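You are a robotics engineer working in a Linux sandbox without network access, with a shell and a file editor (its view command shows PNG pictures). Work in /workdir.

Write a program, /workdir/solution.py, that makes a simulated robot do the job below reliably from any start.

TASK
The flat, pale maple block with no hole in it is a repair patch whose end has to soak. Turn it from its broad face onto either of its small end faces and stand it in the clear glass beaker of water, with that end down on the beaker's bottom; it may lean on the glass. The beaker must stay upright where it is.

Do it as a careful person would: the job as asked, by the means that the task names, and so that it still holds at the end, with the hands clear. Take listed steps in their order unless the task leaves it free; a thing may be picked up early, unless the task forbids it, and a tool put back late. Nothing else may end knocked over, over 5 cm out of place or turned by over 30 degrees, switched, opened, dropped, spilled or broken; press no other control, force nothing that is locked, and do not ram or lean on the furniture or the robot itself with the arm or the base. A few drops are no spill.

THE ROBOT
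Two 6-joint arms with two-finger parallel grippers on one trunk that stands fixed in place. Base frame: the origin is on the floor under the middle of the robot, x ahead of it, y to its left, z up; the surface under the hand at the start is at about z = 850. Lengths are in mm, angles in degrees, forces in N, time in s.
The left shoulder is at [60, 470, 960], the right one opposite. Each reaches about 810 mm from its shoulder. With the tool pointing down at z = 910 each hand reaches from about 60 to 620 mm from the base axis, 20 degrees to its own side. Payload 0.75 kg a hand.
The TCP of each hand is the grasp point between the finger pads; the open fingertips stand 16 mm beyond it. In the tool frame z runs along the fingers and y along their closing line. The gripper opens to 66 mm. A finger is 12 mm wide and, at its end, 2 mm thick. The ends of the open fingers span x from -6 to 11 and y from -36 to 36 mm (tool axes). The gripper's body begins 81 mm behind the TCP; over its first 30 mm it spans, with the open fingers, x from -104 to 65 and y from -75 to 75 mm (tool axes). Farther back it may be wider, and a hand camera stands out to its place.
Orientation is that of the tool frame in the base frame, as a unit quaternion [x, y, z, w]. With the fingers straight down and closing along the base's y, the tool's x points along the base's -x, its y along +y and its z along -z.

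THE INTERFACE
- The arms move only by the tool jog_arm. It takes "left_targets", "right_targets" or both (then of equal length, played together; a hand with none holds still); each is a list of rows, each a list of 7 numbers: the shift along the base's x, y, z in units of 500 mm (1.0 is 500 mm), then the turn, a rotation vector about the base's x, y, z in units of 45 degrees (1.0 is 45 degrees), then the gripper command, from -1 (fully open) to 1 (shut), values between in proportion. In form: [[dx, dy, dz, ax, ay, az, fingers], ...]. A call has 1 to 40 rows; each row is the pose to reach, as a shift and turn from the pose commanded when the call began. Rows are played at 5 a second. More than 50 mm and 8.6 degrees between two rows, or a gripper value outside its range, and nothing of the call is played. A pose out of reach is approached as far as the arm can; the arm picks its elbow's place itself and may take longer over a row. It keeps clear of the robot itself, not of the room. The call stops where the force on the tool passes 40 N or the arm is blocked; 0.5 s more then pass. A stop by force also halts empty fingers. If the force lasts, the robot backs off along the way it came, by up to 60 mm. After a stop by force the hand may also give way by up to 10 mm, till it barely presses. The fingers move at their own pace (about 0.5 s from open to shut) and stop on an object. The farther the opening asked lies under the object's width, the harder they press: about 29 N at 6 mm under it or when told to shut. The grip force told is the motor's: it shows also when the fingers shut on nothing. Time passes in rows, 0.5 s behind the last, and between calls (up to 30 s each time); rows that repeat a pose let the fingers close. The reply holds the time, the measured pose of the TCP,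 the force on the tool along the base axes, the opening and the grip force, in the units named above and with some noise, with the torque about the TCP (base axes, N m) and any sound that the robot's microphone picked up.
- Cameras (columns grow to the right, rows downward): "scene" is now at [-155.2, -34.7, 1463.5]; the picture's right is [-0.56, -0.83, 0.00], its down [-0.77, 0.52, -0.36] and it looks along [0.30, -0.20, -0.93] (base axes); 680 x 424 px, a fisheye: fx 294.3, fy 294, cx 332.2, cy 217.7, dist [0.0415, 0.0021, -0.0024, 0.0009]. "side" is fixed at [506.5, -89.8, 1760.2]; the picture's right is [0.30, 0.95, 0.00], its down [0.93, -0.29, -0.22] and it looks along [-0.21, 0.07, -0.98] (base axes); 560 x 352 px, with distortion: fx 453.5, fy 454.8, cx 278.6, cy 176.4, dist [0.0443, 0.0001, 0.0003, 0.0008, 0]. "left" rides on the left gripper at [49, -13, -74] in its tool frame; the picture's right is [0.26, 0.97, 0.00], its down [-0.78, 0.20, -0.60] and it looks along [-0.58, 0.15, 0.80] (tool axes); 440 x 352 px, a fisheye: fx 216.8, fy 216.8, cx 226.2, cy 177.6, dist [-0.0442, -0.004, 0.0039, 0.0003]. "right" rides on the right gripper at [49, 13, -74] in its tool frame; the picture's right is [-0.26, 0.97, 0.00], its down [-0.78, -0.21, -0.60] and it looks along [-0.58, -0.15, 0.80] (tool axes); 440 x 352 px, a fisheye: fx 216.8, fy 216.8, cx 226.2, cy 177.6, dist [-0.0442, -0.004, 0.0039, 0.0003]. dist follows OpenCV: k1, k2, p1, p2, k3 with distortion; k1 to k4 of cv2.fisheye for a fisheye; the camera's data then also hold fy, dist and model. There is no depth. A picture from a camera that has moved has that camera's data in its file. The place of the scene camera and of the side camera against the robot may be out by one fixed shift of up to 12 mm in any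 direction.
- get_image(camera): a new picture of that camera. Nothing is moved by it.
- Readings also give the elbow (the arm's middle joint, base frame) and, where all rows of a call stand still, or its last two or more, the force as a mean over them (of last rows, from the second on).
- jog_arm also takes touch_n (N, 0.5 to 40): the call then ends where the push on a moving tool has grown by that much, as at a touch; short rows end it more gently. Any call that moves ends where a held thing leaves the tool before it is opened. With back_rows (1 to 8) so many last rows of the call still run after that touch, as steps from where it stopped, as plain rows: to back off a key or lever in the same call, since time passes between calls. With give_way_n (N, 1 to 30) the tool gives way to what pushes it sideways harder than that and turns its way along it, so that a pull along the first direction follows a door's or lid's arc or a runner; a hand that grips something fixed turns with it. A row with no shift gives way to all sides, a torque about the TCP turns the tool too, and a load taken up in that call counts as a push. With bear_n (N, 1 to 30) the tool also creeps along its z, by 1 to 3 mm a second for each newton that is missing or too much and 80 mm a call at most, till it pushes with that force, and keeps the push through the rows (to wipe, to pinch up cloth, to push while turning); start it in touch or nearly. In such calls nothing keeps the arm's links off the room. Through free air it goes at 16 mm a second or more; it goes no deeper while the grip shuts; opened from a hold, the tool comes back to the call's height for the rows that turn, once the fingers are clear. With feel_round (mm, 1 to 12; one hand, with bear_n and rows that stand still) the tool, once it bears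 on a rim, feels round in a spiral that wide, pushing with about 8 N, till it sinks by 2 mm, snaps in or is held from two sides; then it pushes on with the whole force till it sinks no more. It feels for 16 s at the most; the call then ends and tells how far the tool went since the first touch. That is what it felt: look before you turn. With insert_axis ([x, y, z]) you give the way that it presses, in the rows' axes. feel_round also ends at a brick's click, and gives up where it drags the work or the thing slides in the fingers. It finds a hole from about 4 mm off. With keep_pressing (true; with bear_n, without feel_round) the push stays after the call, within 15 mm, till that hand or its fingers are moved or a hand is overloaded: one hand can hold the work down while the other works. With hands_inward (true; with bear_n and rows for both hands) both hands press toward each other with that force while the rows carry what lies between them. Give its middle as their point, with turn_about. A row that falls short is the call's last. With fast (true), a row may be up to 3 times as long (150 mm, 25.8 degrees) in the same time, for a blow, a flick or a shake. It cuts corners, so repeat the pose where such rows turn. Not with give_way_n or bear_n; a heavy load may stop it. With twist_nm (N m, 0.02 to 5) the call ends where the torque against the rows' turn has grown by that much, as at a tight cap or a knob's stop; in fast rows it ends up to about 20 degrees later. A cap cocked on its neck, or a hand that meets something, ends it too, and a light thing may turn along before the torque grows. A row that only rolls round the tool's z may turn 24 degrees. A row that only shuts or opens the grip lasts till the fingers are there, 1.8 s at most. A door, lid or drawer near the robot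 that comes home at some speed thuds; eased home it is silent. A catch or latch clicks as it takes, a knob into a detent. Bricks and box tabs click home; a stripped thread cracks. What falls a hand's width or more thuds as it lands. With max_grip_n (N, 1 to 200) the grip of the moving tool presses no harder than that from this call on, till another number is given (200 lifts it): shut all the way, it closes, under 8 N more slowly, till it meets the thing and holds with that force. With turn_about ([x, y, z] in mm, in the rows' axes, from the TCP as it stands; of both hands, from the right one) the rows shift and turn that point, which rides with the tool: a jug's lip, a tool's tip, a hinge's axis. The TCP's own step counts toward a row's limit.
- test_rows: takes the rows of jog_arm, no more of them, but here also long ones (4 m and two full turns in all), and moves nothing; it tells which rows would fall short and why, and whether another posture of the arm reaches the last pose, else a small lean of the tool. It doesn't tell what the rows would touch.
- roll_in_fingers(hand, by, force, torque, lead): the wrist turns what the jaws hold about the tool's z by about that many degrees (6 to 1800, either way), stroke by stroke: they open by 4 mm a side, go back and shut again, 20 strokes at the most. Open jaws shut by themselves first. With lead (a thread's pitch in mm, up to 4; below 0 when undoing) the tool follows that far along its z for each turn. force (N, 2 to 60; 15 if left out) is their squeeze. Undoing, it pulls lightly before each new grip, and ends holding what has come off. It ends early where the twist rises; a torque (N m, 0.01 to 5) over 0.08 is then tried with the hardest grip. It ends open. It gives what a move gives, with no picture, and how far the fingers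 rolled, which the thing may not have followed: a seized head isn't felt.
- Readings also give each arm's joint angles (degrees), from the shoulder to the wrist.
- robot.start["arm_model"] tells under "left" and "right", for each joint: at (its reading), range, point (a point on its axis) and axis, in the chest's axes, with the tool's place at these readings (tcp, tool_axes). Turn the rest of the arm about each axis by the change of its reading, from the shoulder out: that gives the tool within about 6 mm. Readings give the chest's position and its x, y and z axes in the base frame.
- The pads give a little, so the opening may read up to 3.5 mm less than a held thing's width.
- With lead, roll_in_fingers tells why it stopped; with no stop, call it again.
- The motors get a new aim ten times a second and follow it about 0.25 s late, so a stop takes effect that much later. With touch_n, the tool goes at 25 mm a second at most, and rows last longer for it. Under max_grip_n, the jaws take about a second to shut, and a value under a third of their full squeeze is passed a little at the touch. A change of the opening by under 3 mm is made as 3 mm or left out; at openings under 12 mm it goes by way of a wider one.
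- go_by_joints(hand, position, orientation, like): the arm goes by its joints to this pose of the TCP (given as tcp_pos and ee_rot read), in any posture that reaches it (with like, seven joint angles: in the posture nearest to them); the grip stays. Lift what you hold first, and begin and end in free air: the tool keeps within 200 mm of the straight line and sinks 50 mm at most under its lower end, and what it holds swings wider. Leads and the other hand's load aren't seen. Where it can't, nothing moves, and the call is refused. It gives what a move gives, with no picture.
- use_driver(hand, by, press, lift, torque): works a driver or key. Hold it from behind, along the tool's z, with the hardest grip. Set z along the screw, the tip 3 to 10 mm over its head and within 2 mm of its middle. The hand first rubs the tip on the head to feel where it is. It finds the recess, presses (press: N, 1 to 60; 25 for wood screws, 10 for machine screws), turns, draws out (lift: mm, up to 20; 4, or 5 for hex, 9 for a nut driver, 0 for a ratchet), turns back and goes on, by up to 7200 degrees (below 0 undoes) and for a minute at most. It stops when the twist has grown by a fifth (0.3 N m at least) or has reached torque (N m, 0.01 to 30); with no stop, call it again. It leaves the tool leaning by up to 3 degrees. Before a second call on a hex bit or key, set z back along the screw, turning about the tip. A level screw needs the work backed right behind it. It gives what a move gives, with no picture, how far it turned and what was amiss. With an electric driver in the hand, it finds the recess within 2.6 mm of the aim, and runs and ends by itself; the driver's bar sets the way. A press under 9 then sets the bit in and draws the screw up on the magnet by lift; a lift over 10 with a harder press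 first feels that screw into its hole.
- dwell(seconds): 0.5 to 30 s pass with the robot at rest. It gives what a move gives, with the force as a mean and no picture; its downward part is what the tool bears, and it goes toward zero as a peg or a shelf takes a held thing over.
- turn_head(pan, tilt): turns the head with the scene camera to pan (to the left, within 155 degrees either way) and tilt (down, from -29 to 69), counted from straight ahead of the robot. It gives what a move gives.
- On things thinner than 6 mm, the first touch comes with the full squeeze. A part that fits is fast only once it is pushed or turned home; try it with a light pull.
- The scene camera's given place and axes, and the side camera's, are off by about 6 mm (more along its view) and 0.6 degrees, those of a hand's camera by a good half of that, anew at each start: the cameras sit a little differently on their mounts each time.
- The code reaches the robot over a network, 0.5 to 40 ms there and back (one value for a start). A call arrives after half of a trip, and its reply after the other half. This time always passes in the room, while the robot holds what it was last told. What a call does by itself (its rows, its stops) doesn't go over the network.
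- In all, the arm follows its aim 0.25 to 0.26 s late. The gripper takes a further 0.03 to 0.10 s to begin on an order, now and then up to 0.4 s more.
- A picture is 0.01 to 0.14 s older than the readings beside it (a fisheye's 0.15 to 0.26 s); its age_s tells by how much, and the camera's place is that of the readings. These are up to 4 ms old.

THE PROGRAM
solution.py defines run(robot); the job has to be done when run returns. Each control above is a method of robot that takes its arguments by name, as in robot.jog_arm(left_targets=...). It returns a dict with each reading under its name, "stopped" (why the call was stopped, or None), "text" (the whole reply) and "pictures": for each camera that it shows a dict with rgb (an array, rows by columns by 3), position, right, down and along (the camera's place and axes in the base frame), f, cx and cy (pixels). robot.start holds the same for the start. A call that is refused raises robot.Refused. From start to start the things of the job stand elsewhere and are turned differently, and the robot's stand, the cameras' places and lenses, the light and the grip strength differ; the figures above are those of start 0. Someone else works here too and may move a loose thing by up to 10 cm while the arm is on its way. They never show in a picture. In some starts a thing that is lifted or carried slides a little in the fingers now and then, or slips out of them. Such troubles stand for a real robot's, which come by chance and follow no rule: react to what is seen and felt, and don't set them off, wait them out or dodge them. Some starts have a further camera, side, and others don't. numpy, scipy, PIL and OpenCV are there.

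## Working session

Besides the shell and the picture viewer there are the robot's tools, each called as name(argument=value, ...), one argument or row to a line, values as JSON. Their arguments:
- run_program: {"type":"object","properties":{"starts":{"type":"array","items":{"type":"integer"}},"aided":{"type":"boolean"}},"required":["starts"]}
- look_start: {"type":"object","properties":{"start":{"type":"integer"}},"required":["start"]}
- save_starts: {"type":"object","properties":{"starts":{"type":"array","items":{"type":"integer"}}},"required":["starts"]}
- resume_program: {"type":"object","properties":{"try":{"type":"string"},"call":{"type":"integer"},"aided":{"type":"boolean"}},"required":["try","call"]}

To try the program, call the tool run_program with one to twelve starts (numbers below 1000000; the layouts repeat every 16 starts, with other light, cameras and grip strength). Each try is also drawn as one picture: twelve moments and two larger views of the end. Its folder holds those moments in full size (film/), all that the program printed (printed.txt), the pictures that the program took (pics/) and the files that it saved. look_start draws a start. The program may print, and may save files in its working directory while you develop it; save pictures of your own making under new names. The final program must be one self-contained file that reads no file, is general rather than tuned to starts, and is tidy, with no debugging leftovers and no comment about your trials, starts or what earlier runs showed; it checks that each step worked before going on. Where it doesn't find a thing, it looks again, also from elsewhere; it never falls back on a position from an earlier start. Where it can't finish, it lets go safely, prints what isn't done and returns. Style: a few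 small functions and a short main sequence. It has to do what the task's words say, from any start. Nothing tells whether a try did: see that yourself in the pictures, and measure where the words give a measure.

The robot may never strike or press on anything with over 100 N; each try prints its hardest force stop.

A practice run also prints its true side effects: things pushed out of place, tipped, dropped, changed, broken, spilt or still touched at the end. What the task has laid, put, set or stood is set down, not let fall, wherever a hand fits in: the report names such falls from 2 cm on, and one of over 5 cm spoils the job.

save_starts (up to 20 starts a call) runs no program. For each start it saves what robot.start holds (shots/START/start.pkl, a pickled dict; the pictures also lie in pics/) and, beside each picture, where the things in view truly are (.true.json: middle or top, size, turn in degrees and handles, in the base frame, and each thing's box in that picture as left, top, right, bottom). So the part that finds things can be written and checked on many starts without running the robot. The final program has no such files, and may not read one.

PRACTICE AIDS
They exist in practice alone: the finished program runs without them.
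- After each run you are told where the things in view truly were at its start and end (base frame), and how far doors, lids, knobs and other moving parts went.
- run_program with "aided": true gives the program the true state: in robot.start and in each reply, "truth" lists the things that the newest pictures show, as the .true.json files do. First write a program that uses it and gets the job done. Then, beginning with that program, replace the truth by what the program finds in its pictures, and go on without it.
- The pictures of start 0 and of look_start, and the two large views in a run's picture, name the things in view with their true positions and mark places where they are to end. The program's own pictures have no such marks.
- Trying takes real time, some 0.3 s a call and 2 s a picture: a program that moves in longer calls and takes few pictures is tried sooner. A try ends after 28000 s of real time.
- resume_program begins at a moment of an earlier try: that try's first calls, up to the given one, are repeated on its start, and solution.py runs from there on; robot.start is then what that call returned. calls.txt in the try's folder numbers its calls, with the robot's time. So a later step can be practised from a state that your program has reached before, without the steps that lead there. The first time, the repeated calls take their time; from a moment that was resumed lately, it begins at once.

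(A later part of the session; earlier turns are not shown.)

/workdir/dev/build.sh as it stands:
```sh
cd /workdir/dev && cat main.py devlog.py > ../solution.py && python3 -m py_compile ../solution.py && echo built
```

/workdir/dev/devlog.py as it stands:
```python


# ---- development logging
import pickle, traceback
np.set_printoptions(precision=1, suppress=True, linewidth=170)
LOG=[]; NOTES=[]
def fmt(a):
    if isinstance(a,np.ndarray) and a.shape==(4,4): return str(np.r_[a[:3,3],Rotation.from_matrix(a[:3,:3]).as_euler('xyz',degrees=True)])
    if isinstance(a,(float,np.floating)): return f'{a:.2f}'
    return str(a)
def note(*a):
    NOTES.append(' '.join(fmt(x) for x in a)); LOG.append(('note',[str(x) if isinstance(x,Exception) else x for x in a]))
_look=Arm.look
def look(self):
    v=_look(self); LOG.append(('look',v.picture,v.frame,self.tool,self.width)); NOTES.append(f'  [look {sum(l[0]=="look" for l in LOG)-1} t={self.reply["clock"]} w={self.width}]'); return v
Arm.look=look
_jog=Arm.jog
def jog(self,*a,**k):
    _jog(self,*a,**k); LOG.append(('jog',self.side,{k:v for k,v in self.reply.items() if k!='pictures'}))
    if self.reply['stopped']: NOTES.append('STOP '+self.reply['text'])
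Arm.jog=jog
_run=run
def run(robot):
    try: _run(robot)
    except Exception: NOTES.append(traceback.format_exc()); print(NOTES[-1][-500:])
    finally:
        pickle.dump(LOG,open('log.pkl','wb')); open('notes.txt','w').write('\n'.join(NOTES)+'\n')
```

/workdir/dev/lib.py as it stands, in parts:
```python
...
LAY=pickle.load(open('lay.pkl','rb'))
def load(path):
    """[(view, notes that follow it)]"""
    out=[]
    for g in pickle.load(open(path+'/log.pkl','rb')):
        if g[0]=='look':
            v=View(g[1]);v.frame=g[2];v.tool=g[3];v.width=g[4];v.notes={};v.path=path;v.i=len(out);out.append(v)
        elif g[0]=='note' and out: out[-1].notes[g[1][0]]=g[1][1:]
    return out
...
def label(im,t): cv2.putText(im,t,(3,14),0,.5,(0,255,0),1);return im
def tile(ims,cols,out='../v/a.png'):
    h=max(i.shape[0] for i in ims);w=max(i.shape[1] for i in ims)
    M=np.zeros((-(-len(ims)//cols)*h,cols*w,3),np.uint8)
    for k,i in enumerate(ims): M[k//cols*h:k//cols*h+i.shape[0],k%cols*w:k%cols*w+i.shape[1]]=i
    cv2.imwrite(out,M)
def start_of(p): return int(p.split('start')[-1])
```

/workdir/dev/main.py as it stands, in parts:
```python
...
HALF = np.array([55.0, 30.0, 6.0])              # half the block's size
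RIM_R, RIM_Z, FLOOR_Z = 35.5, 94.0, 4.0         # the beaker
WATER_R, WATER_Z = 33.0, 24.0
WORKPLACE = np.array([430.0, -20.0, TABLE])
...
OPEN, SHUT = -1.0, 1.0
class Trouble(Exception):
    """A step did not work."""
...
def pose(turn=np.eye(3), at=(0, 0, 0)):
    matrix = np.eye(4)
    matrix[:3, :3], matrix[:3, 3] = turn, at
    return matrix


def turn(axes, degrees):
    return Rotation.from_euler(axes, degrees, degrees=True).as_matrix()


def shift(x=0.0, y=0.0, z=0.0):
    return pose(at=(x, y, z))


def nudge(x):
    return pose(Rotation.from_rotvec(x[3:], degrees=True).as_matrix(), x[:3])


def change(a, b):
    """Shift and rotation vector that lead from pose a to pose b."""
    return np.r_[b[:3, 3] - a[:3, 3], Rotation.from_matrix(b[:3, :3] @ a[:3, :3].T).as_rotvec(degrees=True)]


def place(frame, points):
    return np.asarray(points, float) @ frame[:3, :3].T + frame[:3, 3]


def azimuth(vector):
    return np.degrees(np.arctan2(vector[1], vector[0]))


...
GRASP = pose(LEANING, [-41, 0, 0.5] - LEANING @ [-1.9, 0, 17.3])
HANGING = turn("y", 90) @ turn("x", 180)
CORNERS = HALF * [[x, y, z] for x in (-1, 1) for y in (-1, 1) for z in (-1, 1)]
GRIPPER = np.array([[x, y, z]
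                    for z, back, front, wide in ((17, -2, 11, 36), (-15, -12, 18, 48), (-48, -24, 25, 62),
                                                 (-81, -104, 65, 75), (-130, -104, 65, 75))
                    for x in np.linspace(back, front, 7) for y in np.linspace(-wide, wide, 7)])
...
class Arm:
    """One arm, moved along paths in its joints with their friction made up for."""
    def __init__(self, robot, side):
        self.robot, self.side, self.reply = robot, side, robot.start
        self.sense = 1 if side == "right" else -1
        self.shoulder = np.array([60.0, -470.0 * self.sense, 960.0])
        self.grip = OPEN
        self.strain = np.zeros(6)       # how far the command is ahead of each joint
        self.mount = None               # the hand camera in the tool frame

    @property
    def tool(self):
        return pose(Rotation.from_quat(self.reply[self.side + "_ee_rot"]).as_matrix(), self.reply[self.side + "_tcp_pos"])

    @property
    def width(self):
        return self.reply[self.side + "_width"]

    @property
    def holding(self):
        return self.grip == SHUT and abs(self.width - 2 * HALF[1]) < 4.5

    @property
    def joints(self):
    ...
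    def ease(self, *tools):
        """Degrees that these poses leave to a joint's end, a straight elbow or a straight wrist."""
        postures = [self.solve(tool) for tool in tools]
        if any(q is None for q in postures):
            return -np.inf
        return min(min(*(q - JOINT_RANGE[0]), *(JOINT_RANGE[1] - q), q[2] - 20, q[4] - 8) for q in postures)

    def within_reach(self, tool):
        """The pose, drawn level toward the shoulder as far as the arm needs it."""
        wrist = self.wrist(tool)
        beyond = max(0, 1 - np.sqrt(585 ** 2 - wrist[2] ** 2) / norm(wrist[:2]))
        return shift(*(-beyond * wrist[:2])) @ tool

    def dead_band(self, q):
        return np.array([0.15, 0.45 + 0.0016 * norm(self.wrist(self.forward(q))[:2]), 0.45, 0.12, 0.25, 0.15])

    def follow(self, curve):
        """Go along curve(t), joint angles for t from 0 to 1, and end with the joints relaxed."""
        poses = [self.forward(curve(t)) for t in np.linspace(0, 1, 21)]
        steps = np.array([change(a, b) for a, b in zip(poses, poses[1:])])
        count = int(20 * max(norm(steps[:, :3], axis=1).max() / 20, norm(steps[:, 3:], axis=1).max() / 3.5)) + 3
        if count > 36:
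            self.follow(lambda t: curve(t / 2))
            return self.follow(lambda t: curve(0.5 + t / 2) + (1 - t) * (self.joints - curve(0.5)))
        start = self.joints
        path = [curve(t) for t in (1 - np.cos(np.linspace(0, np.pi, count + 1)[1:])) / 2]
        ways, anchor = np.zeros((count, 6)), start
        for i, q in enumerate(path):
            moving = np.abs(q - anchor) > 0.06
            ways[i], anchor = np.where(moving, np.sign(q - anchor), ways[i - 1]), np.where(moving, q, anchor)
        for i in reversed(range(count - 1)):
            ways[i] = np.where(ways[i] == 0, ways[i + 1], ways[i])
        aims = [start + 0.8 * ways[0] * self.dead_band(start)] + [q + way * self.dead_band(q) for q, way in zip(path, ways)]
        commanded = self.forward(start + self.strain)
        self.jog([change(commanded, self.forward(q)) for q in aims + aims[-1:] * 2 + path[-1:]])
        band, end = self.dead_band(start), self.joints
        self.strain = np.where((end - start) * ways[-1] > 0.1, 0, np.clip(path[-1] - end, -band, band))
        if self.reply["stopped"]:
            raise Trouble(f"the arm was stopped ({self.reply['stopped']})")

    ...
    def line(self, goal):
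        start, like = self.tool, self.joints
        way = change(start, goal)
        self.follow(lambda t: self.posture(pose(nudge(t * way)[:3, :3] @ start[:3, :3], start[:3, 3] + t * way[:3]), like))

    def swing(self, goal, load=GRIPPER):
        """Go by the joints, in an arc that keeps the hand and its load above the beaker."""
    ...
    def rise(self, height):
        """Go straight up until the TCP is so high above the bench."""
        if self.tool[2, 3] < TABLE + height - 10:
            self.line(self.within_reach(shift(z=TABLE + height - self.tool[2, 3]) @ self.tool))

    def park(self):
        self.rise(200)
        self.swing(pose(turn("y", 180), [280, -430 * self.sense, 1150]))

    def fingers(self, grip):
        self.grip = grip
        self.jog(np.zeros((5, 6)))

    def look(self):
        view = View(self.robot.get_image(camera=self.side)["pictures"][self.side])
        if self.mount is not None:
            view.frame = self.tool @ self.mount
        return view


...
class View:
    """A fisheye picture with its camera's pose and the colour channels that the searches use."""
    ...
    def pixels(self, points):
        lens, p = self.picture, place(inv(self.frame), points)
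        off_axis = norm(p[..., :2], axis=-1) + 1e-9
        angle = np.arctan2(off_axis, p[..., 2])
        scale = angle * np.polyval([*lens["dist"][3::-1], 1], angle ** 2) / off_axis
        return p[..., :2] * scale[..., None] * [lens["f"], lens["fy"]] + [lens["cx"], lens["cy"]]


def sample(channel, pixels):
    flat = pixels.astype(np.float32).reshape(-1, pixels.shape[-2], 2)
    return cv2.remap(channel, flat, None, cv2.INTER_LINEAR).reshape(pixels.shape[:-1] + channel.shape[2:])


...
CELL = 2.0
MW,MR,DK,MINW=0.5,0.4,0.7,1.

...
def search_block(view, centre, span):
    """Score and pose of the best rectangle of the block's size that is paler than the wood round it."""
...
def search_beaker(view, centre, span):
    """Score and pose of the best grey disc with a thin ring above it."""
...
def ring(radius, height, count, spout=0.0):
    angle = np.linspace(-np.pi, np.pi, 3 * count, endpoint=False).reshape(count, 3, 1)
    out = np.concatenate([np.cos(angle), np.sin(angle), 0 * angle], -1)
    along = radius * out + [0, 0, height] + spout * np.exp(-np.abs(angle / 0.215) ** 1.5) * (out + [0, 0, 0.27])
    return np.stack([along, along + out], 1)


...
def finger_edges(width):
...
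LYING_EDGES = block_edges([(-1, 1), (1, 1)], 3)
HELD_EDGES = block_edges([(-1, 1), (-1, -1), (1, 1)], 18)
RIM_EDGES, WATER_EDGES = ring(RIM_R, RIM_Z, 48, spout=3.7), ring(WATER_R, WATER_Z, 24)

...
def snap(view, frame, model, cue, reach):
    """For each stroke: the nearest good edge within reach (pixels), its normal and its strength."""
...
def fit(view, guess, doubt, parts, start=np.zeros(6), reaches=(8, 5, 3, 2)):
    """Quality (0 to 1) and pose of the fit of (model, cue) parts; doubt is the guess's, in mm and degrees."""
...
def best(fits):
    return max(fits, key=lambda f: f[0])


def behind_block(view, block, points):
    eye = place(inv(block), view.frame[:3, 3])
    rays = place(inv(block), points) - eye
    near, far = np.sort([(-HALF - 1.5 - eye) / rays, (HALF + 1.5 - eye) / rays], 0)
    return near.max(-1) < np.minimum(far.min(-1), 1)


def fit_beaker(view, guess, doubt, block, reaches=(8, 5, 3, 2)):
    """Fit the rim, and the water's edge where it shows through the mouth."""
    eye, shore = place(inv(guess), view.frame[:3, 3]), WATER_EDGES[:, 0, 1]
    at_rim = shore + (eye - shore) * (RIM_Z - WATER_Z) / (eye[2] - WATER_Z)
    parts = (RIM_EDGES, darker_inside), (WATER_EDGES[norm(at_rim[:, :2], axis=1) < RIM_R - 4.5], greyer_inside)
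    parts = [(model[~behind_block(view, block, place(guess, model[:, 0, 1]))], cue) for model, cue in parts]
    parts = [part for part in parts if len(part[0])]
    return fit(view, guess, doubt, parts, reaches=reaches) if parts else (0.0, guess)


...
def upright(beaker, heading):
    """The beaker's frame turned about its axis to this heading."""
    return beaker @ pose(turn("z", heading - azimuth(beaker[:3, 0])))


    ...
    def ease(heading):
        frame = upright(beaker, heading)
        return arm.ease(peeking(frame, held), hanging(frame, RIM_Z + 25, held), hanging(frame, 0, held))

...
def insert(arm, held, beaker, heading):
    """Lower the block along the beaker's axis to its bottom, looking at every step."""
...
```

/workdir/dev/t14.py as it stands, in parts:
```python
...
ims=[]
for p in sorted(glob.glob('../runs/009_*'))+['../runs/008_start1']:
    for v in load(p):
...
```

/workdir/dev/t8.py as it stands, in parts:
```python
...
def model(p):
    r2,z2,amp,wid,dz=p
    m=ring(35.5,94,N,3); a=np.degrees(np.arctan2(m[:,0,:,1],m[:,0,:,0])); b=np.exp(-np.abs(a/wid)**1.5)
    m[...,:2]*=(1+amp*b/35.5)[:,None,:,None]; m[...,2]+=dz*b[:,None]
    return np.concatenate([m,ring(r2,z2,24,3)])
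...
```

```bash
cd /workdir/dev && sed -i 's/MW,MR,DK,MINW=0.5,0.4,0.7,1./MW,MR,DK,MINW=0.6,0.35,0.6,1./' main.py && sh build.sh && cat > t20.py <<'E'
exec(open('lib.py').read())
np.set_printoptions(precision=2)
rng=np.random.default_rng(0)
def per(v,B,model,cue):
    e,n,w=snap(v,B,model,cue,2);m=np.sum((v.pixels(place(B,model[:,0]))-e)*n,-1).mean(1);q=w*np.exp(-m*m)
    k=len(model)-12
    return np.array([q[:4].mean(),q[k-4:k].mean(),q[k:k+6].mean(),q[k+6:].mean()])
good=[];bad=[]
for p in sorted(glob.glob('../runs/009_*'))+['../runs/008_start1','../runs/008_start4']:
    for v in load(p):
        if 'pick' in v.notes and v.notes['pick'][1]>.45:
            h,q,off=v.notes['pick'];goal=shift(z=h)@GRASP;rel=pose(nudge(off)[:3,:3]@goal[:3,:3],goal[:3,3]+off[:3]);B=v.tool@inv(rel)
            for k in range(7):
                a=rng.uniform(0,6.3);d=rng.uniform(20,90)*(k>0)
                if k in(1,2): a=rng.integers(4)*np.pi/2+rng.normal()*.05
                G=B@nudge(np.r_[d*np.cos(a),d*np.sin(a),0,0,0,rng.normal()*3*(k>0)])@nudge(np.r_[rng.normal(size=3)*1.5,0,0,0])
                q1,B1=fit(v,G,[4,4,4,1.,1.,1.5],[(LYING_EDGES,paler_inside)])
                q2,B2=fit(v,G,[4,4,4,1.,1.,1.5],[(HELD_EDGES,any_edge)])
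                sc=search_block(v,B1[:3,3],4)[0]
                r=[start_of(p),h,q1,*per(v,B1,LYING_EDGES,paler_inside),q2,*per(v,B2,HELD_EDGES,any_edge),sc,norm(change(B,B1)[:3]),norm(change(B,B2)[:3])]
                (good if k==0 else bad).append(r)
good=np.array(good);bad=np.array(bad);bad=bad[bad[:,-2]>8]
pickle.dump((good,bad),open('gb.pkl','wb'))
for name,f in dict(q1=lambda a:a[:,2],pairs=lambda a:np.minimum(a[:,3:5].mean(1),a[:,5:7].mean(1)),sides=lambda a:a[:,5:7].mean(1),q2=lambda a:a[:,7],search=lambda a:a[:,12],
   mix=lambda a:np.minimum(a[:,5:7].mean(1),a[:,8]),mn=lambda a:np.minimum(a[:,5:7].min(1),a[:,8])).items():
    print(name,np.sort(f(good))[:6],np.sort(f(bad))[::-1][:8])
print(good[np.argsort(good[:,2])][:8])
E
python3 t20.py
```

```text
built
q1 [0.47 0.47 0.49 0.53 0.54 0.54] [0.58 0.52 0.48 0.48 0.44 0.44 0.41 0.41]
pairs [0.27 0.32 0.36 0.36 0.37 0.39] [0.33 0.29 0.29 0.29 0.26 0.24 0.23 0.21]
sides [0.53 0.56 0.58 0.58 0.6  0.61] [0.83 0.82 0.78 0.76 0.72 0.7  0.68 0.67]
q2 [0.65 0.67 0.67 0.68 0.69 0.69] [0.61 0.57 0.55 0.5  0.5  0.5  0.49 0.48]
search [-0.14 -0.09 -0.05 -0.01  0.02  0.11] [0.93 0.63 0.6  0.58 0.56 0.55 0.53 0.53]
mix [0.53 0.56 0.56 0.58 0.58 0.6 ] [0.57 0.44 0.39 0.38 0.36 0.33 0.32 0.3 ]
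mn [0.29 0.31 0.34 0.41 0.42 0.45] [0.53 0.44 0.38 0.38 0.36 0.33 0.29 0.27]
[[ 7.    0.    0.47  0.7   0.02  0.62  0.45  0.67  0.95  0.24  0.83  0.51  0.02  0.37  0.66]
 [ 7.    0.    0.47  0.61  0.04  0.71  0.41  0.69  0.94  0.21  0.82  0.52  0.22  0.08  3.06]
 [ 7.    0.    0.49  0.65  0.07  0.7   0.45  0.68  0.95  0.23  0.8   0.52  0.11  0.04  0.79]
 [ 7.   14.    0.53  0.89  0.06  0.71  0.45  0.7   0.96  0.21  0.86  0.56  0.33  0.07  1.27]
 [ 7.    0.    0.54  0.66  0.12  0.74  0.55  0.73  0.97  0.28  0.86  0.63  0.29  0.2   0.74]
 [ 6.    0.    0.54  0.38  0.16  0.59  0.86  0.82  0.97  0.41  0.76  0.95  0.8   0.29  0.8 ]
 [ 4.    0.    0.6   0.54  0.36  0.78  0.6   0.75  0.97  0.49  0.86  0.63  0.79  0.08  1.27]
 [ 1.    0.    0.6   0.63  0.56  0.31  0.89  0.73  0.99  0.68  0.45  0.95  0.69  0.06  0.91]]
```

```bash
cd /workdir/dev && cat > t21.py <<'E'
exec(open('lib.py').read())
np.set_printoptions(precision=2)
D=[4,4,4,1.,1.,1.5]
def A(v,G): return fit(v,G,D,[(HELD_EDGES,any_edge)])
def Bf(v,G): return fit(v,G,D,[(LYING_EDGES,paler_inside),(HELD_EDGES,any_edge)])
def C(v,G):
    B=fit(v,G,D,[(LYING_EDGES,paler_inside)])[1]
    return fit(v,B,D,[(HELD_EDGES,any_edge)],reaches=(3,2))
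def P(v,G): return fit(v,G,D,[(LYING_EDGES,paler_inside)])
items=[]
for p in sorted(glob.glob('../runs/009_*'))+['../runs/008_start1','../runs/008_start4']:
    for v in load(p):
        if 'pick' in v.notes and v.notes['pick'][1]>.45:
            h,q,off=v.notes['pick'];goal=shift(z=h)@GRASP;rel=pose(nudge(off)[:3,:3]@goal[:3,:3],goal[:3,3]+off[:3]);items.append((v,v.tool@inv(rel),h))
for f in(P,A,Bf,C):
    rng=np.random.default_rng(0);good=[];bad=[];spread=[];bias=[]
    for v,B,h in items:
        R=[f(v,B@nudge(np.r_[rng.normal(size=3)*(1.5+h/40),rng.normal(size=3)*.4])) for k in range(4)]
        E=np.array([place(inv(B)@r[1],[-45,0,0])+[45,0,0] for r in R]);spread.append(norm(E-np.median(E,0),axis=1).max());good+=[r[0] for r in R];bias.append(np.median(E,0))
        for k in range(4):
            a=rng.uniform(0,6.3);d=rng.uniform(25,90)
            if k in(1,2): a=rng.integers(4)*np.pi/2+rng.normal()*.05
            q,B1=f(v,B@nudge(np.r_[d*np.cos(a),d*np.sin(a),0,0,0,rng.normal()*3]))
            if norm(change(B,B1)[:3])>8: bad.append(q)
    print(f.__name__,np.sort(good)[:8],np.sort(bad)[::-1][:8],'spread',np.sort(spread)[::-1][:8],'bias',np.mean(bias,0),np.std(bias,0))
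E
python3 t21.py
```

```text
P [0.45 0.46 0.46 0.46 0.46 0.46 0.47 0.47] [0.51 0.49 0.47 0.46 0.45 0.41 0.4  0.4 ] spread [8.06 6.85 6.74 5.7  3.77 3.76 3.52 3.16] bias [ 0.01 -0.   -0.01] [0.16 0.03 0.06]
A [0.48 0.53 0.53 0.54 0.56 0.57 0.59 0.59] [0.51 0.47 0.47 0.47 0.44 0.44 0.43 0.43] spread [23.86 10.33  9.8   9.04  8.8   8.7   8.4   8.17] bias [ 0.19 -0.02 -0.52] [1.26 0.29 0.49]
Bf [0.38 0.47 0.51 0.51 0.51 0.51 0.51 0.51] [0.5  0.45 0.44 0.42 0.42 0.41 0.41 0.41] spread [13.45  8.1   8.04  7.25  7.16  6.84  6.67  6.39] bias [-0.01 -0.03 -0.35] [0.92 0.28 0.44]
C [0.47 0.56 0.62 0.64 0.65 0.65 0.66 0.66] [0.58 0.52 0.51 0.49 0.47 0.47 0.47 0.44] spread [8.45 7.77 6.67 5.45 4.75 3.31 1.49 0.22] bias [ 0.15 -0.02 -0.52] [0.94 0.27 0.46]
```

```bash
cd /workdir/dev && python3 - <<'E'
s=open('t21.py').read()
s=s.replace("items=[]","""def C2(v,G):
    B=fit(v,G,D,[(LYING_EDGES,paler_inside)],reaches=(14,8,4,2))[1]
    return fit(v,B,D,[(HELD_EDGES,any_edge)],reaches=(3,2))
def C3(v,G):
    B=best(fit(v,G,D,[(LYING_EDGES,paler_inside)],np.array(x+(0,0,0.))) for x in((0,0,0),(4,0,0),(-4,0,0),(0,4,0),(0,-4,0),(0,0,4),(0,0,-4)))[1]
    return fit(v,B,D,[(HELD_EDGES,any_edge)],reaches=(3,2))
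def C4(v,G):
    return best(fit(v,G,D,[(LYING_EDGES,paler_inside),(HELD_EDGES,any_edge)],np.array(x+(0,0,0.))) for x in((0,0,0),(4,0,0),(-4,0,0),(0,4,0),(0,-4,0),(0,0,4),(0,0,-4)))
def C5(v,G):
    return best(fit(v,G,D,[(HELD_EDGES,any_edge)],np.array(x+(0,0,0.))) for x in((0,0,0),(4,0,0),(-4,0,0),(0,4,0),(0,-4,0),(0,0,4),(0,0,-4)))
items=[]""").replace("(P,A,Bf,C)","(C2,C3,C4,C5)")
open('t21.py','w').write(s)
E
python3 t21.py
```

```text
C2 [0.65 0.65 0.66 0.66 0.67 0.67 0.67 0.67] [0.58 0.52 0.48 0.48 0.47 0.47 0.47 0.47] spread [5.44 0.56 0.18 0.11 0.11 0.1  0.09 0.09] bias [ 0.15 -0.02 -0.52] [0.94 0.28 0.46]
C3 [0.65 0.65 0.66 0.66 0.66 0.66 0.66 0.67] [0.59 0.59 0.52 0.51 0.49 0.48 0.48 0.48] spread [2.76 0.2  0.13 0.11 0.1  0.08 0.07 0.06] bias [ 0.18 -0.02 -0.51] [1.02 0.28 0.45]
C4 [0.51 0.51 0.51 0.51 0.51 0.52 0.52 0.52] [0.69 0.52 0.48 0.47 0.45 0.45 0.44 0.44] spread [6.67 3.95 2.79 0.33 0.18 0.14 0.13 0.12] bias [ 0.03 -0.03 -0.33] [0.99 0.28 0.43]
C5 [0.66 0.67 0.67 0.67 0.67 0.67 0.67 0.67] [0.62 0.61 0.6  0.55 0.55 0.53 0.52 0.52] spread [6.68 4.79 2.77 0.27 0.26 0.26 0.18 0.15] bias [ 0.19 -0.02 -0.51] [1.03 0.29 0.45]
```

```bash
cd /workdir/dev && cat > t22.py <<'E'
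exec(open('lib.py').read())
np.set_printoptions(precision=2)
D=[4,1.5,4,1,6,1];PARTS=[(HELD_EDGES,any_edge)]
def A(v,G): return fit(v,G,D,PARTS)
def B(v,G): return fit(v,G,D,PARTS,reaches=(20,12,6,3,2))
def C(v,G): return best(fit(v,G,D,PARTS,np.array([x,0,z,0,p,0.]),reaches=(12,6,3,2)) for x,z,p in((0,0,0),(5,0,0),(-5,0,0),(0,5,0),(0,-5,0),(0,-8,10),(0,8,-10)))
def E(v,G): return best(fit(v,G@shift(-45)@nudge([x,0,z,0,p,0.])@shift(45),[6,1.5,6,1,8,1],PARTS,reaches=(12,6,3,2)) for x in(-4,4) for z in(-3,3) for p in(-8,0,8))
items=[]
for p in sorted(glob.glob('../runs/009_*')):
    for v in [v for v in load(p) if 'held' in v.notes][:4]:
        items.append((v,v.tool@inv(GRASP)@nudge(v.notes['held'][1])))
for f in(A,B,C,E):
    rng=np.random.default_rng(0);good=[];bad=[]
    for v,T in items:
        for k in range(3):
            G=T@shift(-45)@nudge([rng.uniform(-8,8),0,rng.uniform(-4,4),0,rng.uniform(-12,12),0])@shift(45)
            q,T1=f(v,G);(good if norm(place(T1,[55,0,0])-place(T,[55,0,0]))<2 else bad).append(q)
    print(f.__name__,len(good),len(bad),np.sort(good)[:8],np.sort(bad)[::-1][:12])
E
python3 t22.py
cat > t23.py <<'E'
exec(open('lib.py').read())
# mean profiles across the rim by azimuth relative to the camera
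V=[v for p in sorted(glob.glob('../runs/009_*')) for v in load(p) if 'peek' in v.notes]
ims=[]
for v in V:
    K=v.notes['peek'][2];K=upright(K,azimuth(v.tool[:3,2]))
    a=np.radians(np.arange(-180,180,1.));r=np.arange(26,44,.15)
    P=np.stack([r[:,None]*np.cos(a),r[:,None]*np.sin(a),94+0*r[:,None]*a],-1)
    im=sample(v.rgb,v.pixels(place(K,P)))[...,::-1].astype(np.uint8).copy();im[63,::6]=255;ims.append(label(cv2.resize(im,None,fx=2,fy=1.3),v.path[8:]))
tile(ims,2)
E
python3 t23.py
```

```text
A 75 60 [0.53 0.68 0.71 0.71 0.71 0.71 0.72 0.72] [0.88 0.76 0.72 0.71 0.69 0.69 0.69 0.69 0.69 0.68 0.67 0.67]
B 93 42 [0.66 0.67 0.71 0.71 0.71 0.71 0.72 0.73] [0.75 0.75 0.72 0.69 0.69 0.68 0.67 0.67 0.67 0.66 0.66 0.65]
C 127 8 [0.54 0.66 0.66 0.66 0.71 0.71 0.71 0.72] [0.87 0.87 0.87 0.73 0.68 0.58 0.58 0.57]
E 129 6 [0.66 0.66 0.66 0.71 0.71 0.71 0.72 0.72] [0.87 0.87 0.76 0.58 0.58 0.58]
```

View /workdir/v/a.png

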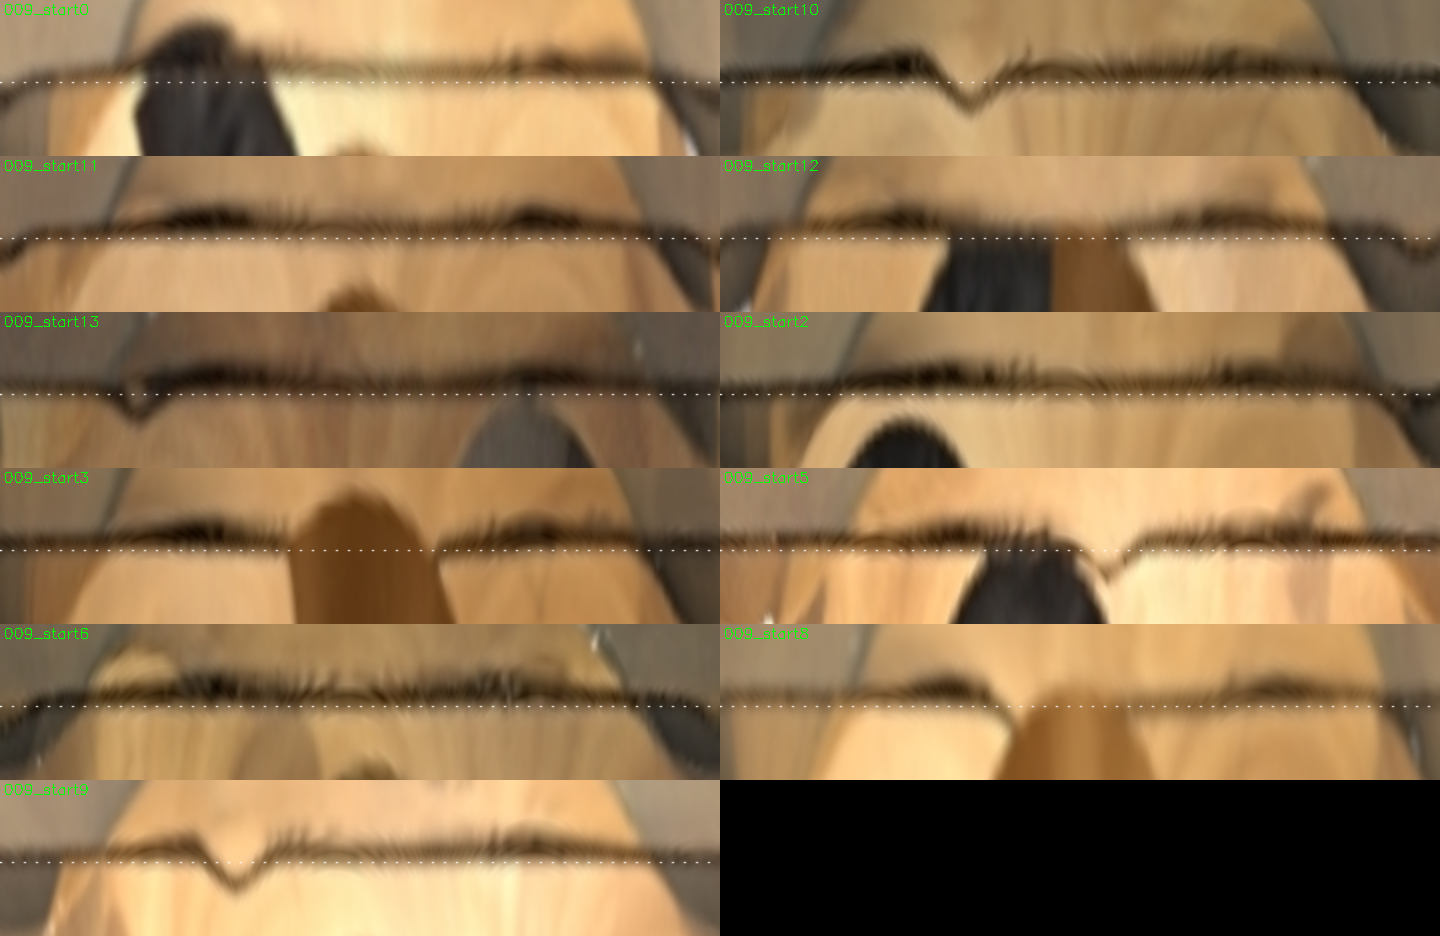

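```bash
cd /workdir/dev && python3 - <<'E'
s=open('main.py').read()
s=s[:s.index('def fit_beaker(view')]
s+='''def fit_lying(view, guess, doubt):
    rough = fit(view, guess, doubt, [(LYING_EDGES, paler_inside)], reaches=(14, 8, 4, 2))[1]
    return fit(view, rough, doubt, [(HELD_EDGES, any_edge)], reaches=(3, 2))


def fit_held(view, guess):
    """Fit the block in the fingers, where it may have slid and tipped a little."""
    slides = [np.zeros(6)] + [np.array([x, 0, z - 0.8 * tip, 0, tip, 0]) for x in (-4, 4) for z in (-3, 3) for tip in (-8, 0, 8)]
    return best(fit(view, guess, [6, 1.5, 6, 1, 8, 1], [(HELD_EDGES, any_edge)], slide, (12, 6, 3, 2)) for slide in slides)


def fit_beaker(view, guess, doubt, block, reaches=(8, 5, 3, 2)):
    """Fit the rim, and the water's edge where it shows through the mouth."""
    eye, shore = place(inv(guess), view.frame[:3, 3]), WATER_EDGES[:, 0, 1]
    at_rim = shore + (eye - shore) * (RIM_Z - WATER_Z) / (eye[2] - WATER_Z)
    parts = (RIM_EDGES, darker_inside), (WATER_EDGES[norm(at_rim[:, :2], axis=1) < RIM_R - 4.5], greyer_inside)
    parts = [(model[~behind_block(view, block, place(guess, model[:, 0, 1]))], cue) for model, cue in parts]
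    parts = [part for part in parts if len(part[0])]
    return fit(view, guess, doubt, parts, reaches=reaches) if parts else (0.0, guess)


def face_spout(view, beaker):
    """The beaker's frame turned to where the rim's dark line bulges out."""
    plain, bulging = (ring(RIM_R - 1, RIM_Z, 48, spout)[:, 0] for spout in (0, SPOUT))

    def evidence(frame):
        return np.sum(sample(view.green, view.pixels(place(frame, plain))) - sample(view.green, view.pixels(place(frame, bulging))))

    return max((beaker @ pose(turn("z", angle)) for angle in range(360)), key=evidence)


# ---------------------------------------------------------------- the job

def calibrate(arm):
    """Find how the hand camera sits, from the open fingers in its picture."""
    view, parts = arm.look(), [(finger_edges(arm.width), finger_cue)]
    quality, tool = best(fit(view, arm.tool, [3, 3, 3, 0.25, 0.25, 0.25], parts, np.array([x, y, 0, 0, 0, 0.0]), (12, 6, 3, 2))
                         for x in (-3, 3) for y in (-4, 4))
    note('fingers', quality, change(np.eye(4), inv(arm.tool) @ tool))
    arm.mount = inv(tool) @ view.frame


def survey(robot, arm):
    """Rough poses of the block and the beaker, by the head's camera."""
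    blocks, beakers = [], []
    for pan, tilt in (0, 50), (-20, 60), (20, 60):
        robot.turn_head(pan=pan, tilt=tilt)
        view = View(robot.get_image(camera="scene")["pictures"]["scene"])
        blocks.append(search_block(view, WORKPLACE, 300))
        beakers.append(search_beaker(view, WORKPLACE, 300))
        note('survey', blocks[-1][0], blocks[-1][1][:2, 3], beakers[-1][0], beakers[-1][1][:2, 3])
        if best(blocks)[0] > 0.7 and best(beakers)[0] > 0.5:
            break
        arm.park()
    return best(blocks)[1], best(beakers)[1]


def choose_end(arm, block, beaker):
    """The block's pose counted from the end that the arm takes with most room."""
    def merit(end):
        hull = place(inv(beaker) @ end @ GRASP, GRIPPER)
        room = np.maximum(norm(hull[:, :2], axis=1) - RIM_R, hull[:, 2] - RIM_Z).min()
        swivel = norm(change(arm.tool, end @ GRASP)[3:])
        return min(arm.ease(end @ GRASP, end @ shift(z=60) @ GRASP), room, 25) + (180 - swivel) / 30

    merit, end = best((merit(end), end) for end in (block, block @ pose(turn("z", 180))))
    note('end', merit)
    if merit < 0:
        raise Trouble("neither end of the block can be reached")
    return end


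def hover(arm, block, beaker):
    """Come over the block and find it with the hand camera."""
    block = choose_end(arm, block, beaker)
    for _ in range(4):
        arm.swing(arm.within_reach(block @ shift(x=-25, z=130) @ GRASP))
        if arm.mount is None:
            calibrate(arm)
        view = arm.look()
        score, found = search_block(view, block[:3, 3], 140)
        found = choose_end(arm, found, beaker)
        quality, found = fit_lying(view, found, [10, 10, 15, 3, 3, 4])
        note('hover', score, quality, found)
        if score < 0.45:
            raise Trouble("the block is not where it was seen")
        off, block = change(block, found), found
        if norm(off[:2]) < 45 and abs(off[5]) < 25:
            return block
    raise Trouble("the block does not lie still")


def pick(arm, block):
    """Lower the open fingers round the block's end, looking at every step, and grip it."""
    heights = [60, 30, 14, 0]
    for _ in range(12):
        goal = shift(z=heights[0]) @ GRASP
        arm.line(block @ goal)
        quality, block = fit_lying(arm.look(), block, [4, 4, 4, 1, 1, 1.5])
        off = change(goal, inv(block) @ arm.tool)
        note('pick', heights[0], quality, off)
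        if quality < 0.55:
            raise Trouble("the block has moved")
        if heights[0] == 0 and off[2] > 5:
            heights.insert(0, 14)
        elif heights[0] > 14 or np.all(np.abs(off[:3]) < ([4, 1.8, 4] if heights[0] else [2.5, 3, 1.5])):
            heights.pop(0)
        if not heights:
            break
    else:
        raise Trouble("the fingers do not come round the block")
    arm.fingers(SHUT)
    if not arm.holding:
        raise Trouble("the fingers missed the block")
    arm.held = inv(GRASP)


def check_hold(arm, view):
    """Measure anew how the block sits in the fingers."""
    if not arm.holding:
        raise Trouble("the block slipped out")
    quality, block = fit_held(view, arm.block)
    note('held', quality, change(np.eye(4), GRASP @ inv(arm.tool) @ block))
    if quality < 0.5:
        raise Trouble("the block has shifted in the fingers")
    arm.held = inv(arm.tool) @ block


def facing(beaker, heading):
    """The beaker's frame turned about its axis to this heading."""
    return beaker @ pose(turn("z", heading - azimuth(beaker[:3, 0])))


def hanging(arm, frame, height, swung=0):
    """The tool pose that hangs the block on the frame's axis, its lower end so high."""
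    return frame @ pose(turn("y", -swung) @ HANGING, [0, 0, height + 2 * HALF[0]]) @ shift(HALF[0]) @ inv(arm.held)


def peeking(arm, frame):
    """The block above the beaker, its end swung out of the camera's way."""
    return hanging(arm, frame, RIM_Z + 45, swung=16)


def choose_heading(arm, beaker, headings):
    def merit(heading):
        frame = facing(beaker, heading)
        poses = peeking(arm, frame), hanging(arm, frame, RIM_Z + 25), hanging(arm, frame, 0)
        return min(arm.ease(*poses), 30) + (180 - norm(change(arm.tool, poses[1])[3:])) / 30

    merit, heading = best((merit(heading), heading) for heading in headings)
    note('heading', merit, heading - azimuth(beaker[:3, 3] - arm.shoulder))
    if merit < 0:
        raise Trouble("the beaker is out of reach")
    return heading


def carry(arm, beaker):
    """Turn the block upright and bring it over the beaker; gives the beaker's pose as seen from there."""
    arm.line(shift(z=25) @ arm.tool)
    check_hold(arm, arm.look())
    arm.rise(170)
    for last in (False, False, True):
        heading = choose_heading(arm, beaker, azimuth(beaker[:3, 3] - arm.shoulder) + np.arange(-50, 51, 5))
        arm.swing(peeking(arm, facing(beaker, heading)), np.r_[GRIPPER, place(arm.held, CORNERS)])
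        view = arm.look()
        check_hold(arm, view)
        score, found = search_beaker(view, beaker[:3, 3], 140)
        found = fit_beaker(view, found, [10, 10, 15, 3, 3, 0.1], arm.block)[1]
        quality, found = fit_beaker(view, face_spout(view, found), [5, 5, 10, 3, 3, 1], arm.block, (4, 2))
        note('peek', score, quality, found)
        if quality < 0.4:
            raise Trouble("the beaker is not where it was seen")
        moved, beaker = norm((found - beaker)[:2, 3]), found
        if moved < 50 and (last or not behind_block(view, arm.block, place(beaker, RIM_EDGES[:, 0])).any()):
            return beaker
    raise Trouble("the beaker does not stand still")


def step_to(arm, beaker, heading, height):
    """Move the block's end to a height on the beaker's axis; gives the beaker, and the end's place in it."""
    arm.line(hanging(arm, facing(beaker, heading), height))
    view = arm.look()
    if height > RIM_Z - 20:
        check_hold(arm, view)
    quality, beaker = fit_beaker(view, beaker, [4, 4, 4, 0.7, 0.7, 1], arm.block)
    block = inv(facing(beaker, heading)) @ arm.block
    note('insert', height, quality, place(block, [HALF[0], 0, 0]), block[:2, 0] * 57.3, beaker[:2, 2] * 57.3,
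         place(beaker, [0, 0, 94]), arm.reply[arm.side + '_force'])
    if quality < 0.3:
        raise Trouble("the beaker has moved")
    return beaker, place(block, [HALF[0], 0, 0])


def enter(arm, beaker, heading):
    """Line the block's end up with the mouth and put it in."""
    beaker, _ = step_to(arm, beaker, heading, RIM_Z + 25)
    for _ in range(14):
        beaker, (ahead, aside, height) = step_to(arm, beaker, heading, RIM_Z + 7)
        if abs(aside) < 1.2 and abs(ahead) < 3:
            beaker, (ahead, aside, height) = step_to(arm, beaker, heading, RIM_Z - 12)
            if height < RIM_Z - 5:
                return beaker
            beaker, _ = step_to(arm, beaker, heading, RIM_Z + 15)
    raise Trouble("the block does not go into the beaker")


def lower(arm, beaker, heading):
    """Let the block down to the beaker's bottom."""
    for height in 55, 25:
        beaker, _ = step_to(arm, beaker, heading, height)
    for _ in range(4):
        beaker, (_, _, height) = step_to(arm, beaker, heading, FLOOR_Z - 2)
        if height < FLOOR_Z + 2.5:
            return beaker
    note('trouble', 'short of the bottom')
    return beaker


def run(robot):
    arm, other = Arm(robot, "right"), Arm(robot, "left")
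    other.park()
    for _ in range(5):
        try:
            block, beaker = survey(robot, arm)
            pick(arm, hover(arm, block, beaker))
            beaker = carry(arm, beaker)
            heading = choose_heading(arm, beaker, azimuth(beaker[:3, 0]) + np.arange(15, 360, 30))
            beaker = lower(arm, enter(arm, beaker, heading), heading)
            arm.fingers(OPEN)
            arm.look()
            arm.line(shift(z=45) @ arm.tool)
            arm.look()
            return
        except Trouble as trouble:
            note('trouble', trouble)
            if arm.holding:
                raise
            arm.fingers(OPEN)
            arm.look()
            arm.park()
'''
s=s.replace("WATER_R, WATER_Z = 33.0, 24.0","WATER_R, WATER_Z, SPOUT = 33.0, 24.0, 3.7").replace("ring(RIM_R, RIM_Z, 48, spout=3.7)","ring(RIM_R, RIM_Z, 48, SPOUT)")
s=s.replace('''        self.mount = None               # the hand camera in the tool frame
''','''        self.mount = None               # the hand camera in the tool frame
        self.held = None                # the block in the tool frame
''')
s=s.replace('''    @property
    def width(self):''','''    @property
    def block(self):
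        return self.tool @ self.held

    @property
    def width(self):''')
s=s.replace('''        band, end = self.dead_band(start), self.joints
''','''        band, end = self.dead_band(start), self.joints
        LOG.append(('follow', self.side, start, self.strain, path[-1], ways[-1], end, band, self.holding, self.reply[self.side+'_force'], self.reply[self.side+'_ft_torque']))
''')
open('main.py','w').write(s)
E
sh build.sh; cat > t24.py <<'E'
exec(open('lib.py').read())
for p in sorted(glob.glob('../runs/009_*'))+['../runs/008_start1','../runs/008_start4']:
    for v in load(p):
        if 'peek' in v.notes:
            B=v.tool@inv(GRASP)@nudge(v.notes['held'][1])
            score,K=search_beaker(v,v.notes['peek'][2][:3,3],140)
            K=fit_beaker(v,K,[10,10,15,3,3,.1],B)[1];K=face_spout(v,K);a=azimuth(K[:3,0])
            q,K=fit_beaker(v,K,[5,5,10,3,3,1],B,(4,2));t=LAY[start_of(p)%16][3]
            print(p,round(score,2),round(q,2),round((a-t)%360-180),round((azimuth(K[:3,0])-t)%360-180),K[:2,2]*57.3,v.notes['peek'][2][:2,2]*57.3)
E
python3 t24.py
```

```text
built
../runs/009_start0 0.86 0.63 -1 -1 [-0.2  1.1] [-0.3  1.2]
../runs/009_start10 0.98 0.73 -152 -153 [-0.8  0.6] [-0.8  0.3]
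../runs/009_start11 0.87 0.79 -1 0 [-0.2 -0.7] [-0.1 -0.6]
../runs/009_start12 0.88 0.59 158 158 [0.6 0.3] [0.5 0.1]
../runs/009_start13 0.9 0.65 -79 -80 [-3.6  3. ] [-3.7  2.9]
../runs/009_start2 0.89 0.76 0 0 [ 1.6 -1.2] [ 1.6 -1. ]
../runs/009_start3 0.82 0.7 9 9 [-1.7  0.4] [-1.6  0.7]
../runs/009_start5 0.82 0.69 -12 -12 [-2.9  0.3] [-2.5 -0.5]
../runs/009_start6 0.83 0.75 1 1 [ 1.5 -7.5] [ 1.5 -7.5]
../runs/009_start8 0.75 0.7 5 5 [-4.1  0.9] [-4.2  0.9]
../runs/009_start9 0.99 0.78 3 2 [ 0.7 -0.9] [ 0.7 -0.9]
../runs/008_start1 0.95 0.72 -25 -25 [ 4.1 -2.6] [ 4.1 -2.3]
../runs/008_start4 0.91 0.62 111 111 [-0.6 -2.9] [-0.8 -2.9]
```

```bash
cd /workdir; ls; ls dev runs; wc -l dev/main.py; cat dev/devlog.py; cat dev/lib.py
```

```text
__pycache__
crop.py
dev
mont.py
pics
runs
shots
solution.py
start0
tab.py
v
dev:
base.py
build.sh
chroma.py
dbg.py
devlog.py
e1.py
e2.py
e3.py
e4.py
e5.py
e6.py
feas.py
fing.pkl
gb.pkl
lay.pkl
lib.py
main.py
motion.py
t1.py
t10.py
t11.py
t12.py
t13.py
t14.py
t15.py
t16.py
t17.py
t18.py
t19.py
t2.py
t20.py
t21.py
t22.py
t23.py
t24.py
t3.py
t3b.py
t4.py
t5.py
t6.py
t7.py
t8.py
t9.py
vis.py
vis2.py

runs:
002_start4
003_start1
004_start1
004_start2
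004_start3
005_start1
005_start2
005_start3
006_start3
006_start4
007_start1
007_start10
007_start7
008_start1
008_start3
008_start4
009_start0
009_start10
009_start11
009_start12
009_start13
009_start2
009_start3
009_start5
009_start6
009_start7
009_start8
009_start9
662 dev/main.py


# ---- development logging
import pickle, traceback
np.set_printoptions(precision=1, suppress=True, linewidth=170)
LOG=[]; NOTES=[]
def fmt(a):
    if isinstance(a,np.ndarray) and a.shape==(4,4): return str(np.r_[a[:3,3],Rotation.from_matrix(a[:3,:3]).as_euler('xyz',degrees=True)])
    if isinstance(a,(float,np.floating)): return f'{a:.2f}'
    return str(a)
def note(*a):
    NOTES.append(' '.join(fmt(x) for x in a)); LOG.append(('note',[str(x) if isinstance(x,Exception) else x for x in a]))
_look=Arm.look
def look(self):
    v=_look(self); LOG.append(('look',v.picture,v.frame,self.tool,self.width)); NOTES.append(f'  [look {sum(l[0]=="look" for l in LOG)-1} t={self.reply["clock"]} w={self.width}]'); return v
Arm.look=look
_jog=Arm.jog
def jog(self,*a,**k):
    _jog(self,*a,**k); LOG.append(('jog',self.side,{k:v for k,v in self.reply.items() if k!='pictures'}))
    if self.reply['stopped']: NOTES.append('STOP '+self.reply['text'])
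Arm.jog=jog
_run=run
def run(robot):
    try: _run(robot)
    except Exception: NOTES.append(traceback.format_exc()); print(NOTES[-1][-500:])
    finally:
        pickle.dump(LOG,open('log.pkl','wb')); open('notes.txt','w').write('\n'.join(NOTES)+'\n')
exec(open('../solution.py').read())
import sys,glob
LAY=pickle.load(open('lay.pkl','rb'))
def load(path):
    """[(view, notes that follow it)]"""
    out=[]
    for g in pickle.load(open(path+'/log.pkl','rb')):
        if g[0]=='look':
            v=View(g[1]);v.frame=g[2];v.tool=g[3];v.width=g[4];v.notes={};v.path=path;v.i=len(out);out.append(v)
        elif g[0]=='note' and out: out[-1].notes[g[1][0]]=g[1][1:]
    return out
def big(v,sc=3): return cv2.resize(v.picture['rgb'][...,::-1],None,fx=sc,fy=sc,interpolation=cv2.INTER_CUBIC)
def draw(im,v,T,model,sc=3,col=(255,0,0),step=2):
    for u in v.pixels(place(T,model[:,0])).reshape(-1,2)[::step]:
        if np.abs(u).max()<2000: cv2.circle(im,tuple(int(a*16) for a in (u+.5)*sc-.5),14,col,-1,cv2.LINE_AA,4)
    return im
def around(im,u,half,sc=3): return cv2.getRectSubPix(im,(2*half*sc,2*half*sc),tuple(float(a) for a in np.asarray(u)*sc))
def label(im,t): cv2.putText(im,t,(3,14),0,.5,(0,255,0),1);return im
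def tile(ims,cols,out='../v/a.png'):
    h=max(i.shape[0] for i in ims);w=max(i.shape[1] for i in ims)
    M=np.zeros((-(-len(ims)//cols)*h,cols*w,3),np.uint8)
    for k,i in enumerate(ims): M[k//cols*h:k//cols*h+i.shape[0],k%cols*w:k%cols*w+i.shape[1]]=i
    cv2.imwrite(out,M)
def start_of(p): return int(p.split('start')[-1])
```

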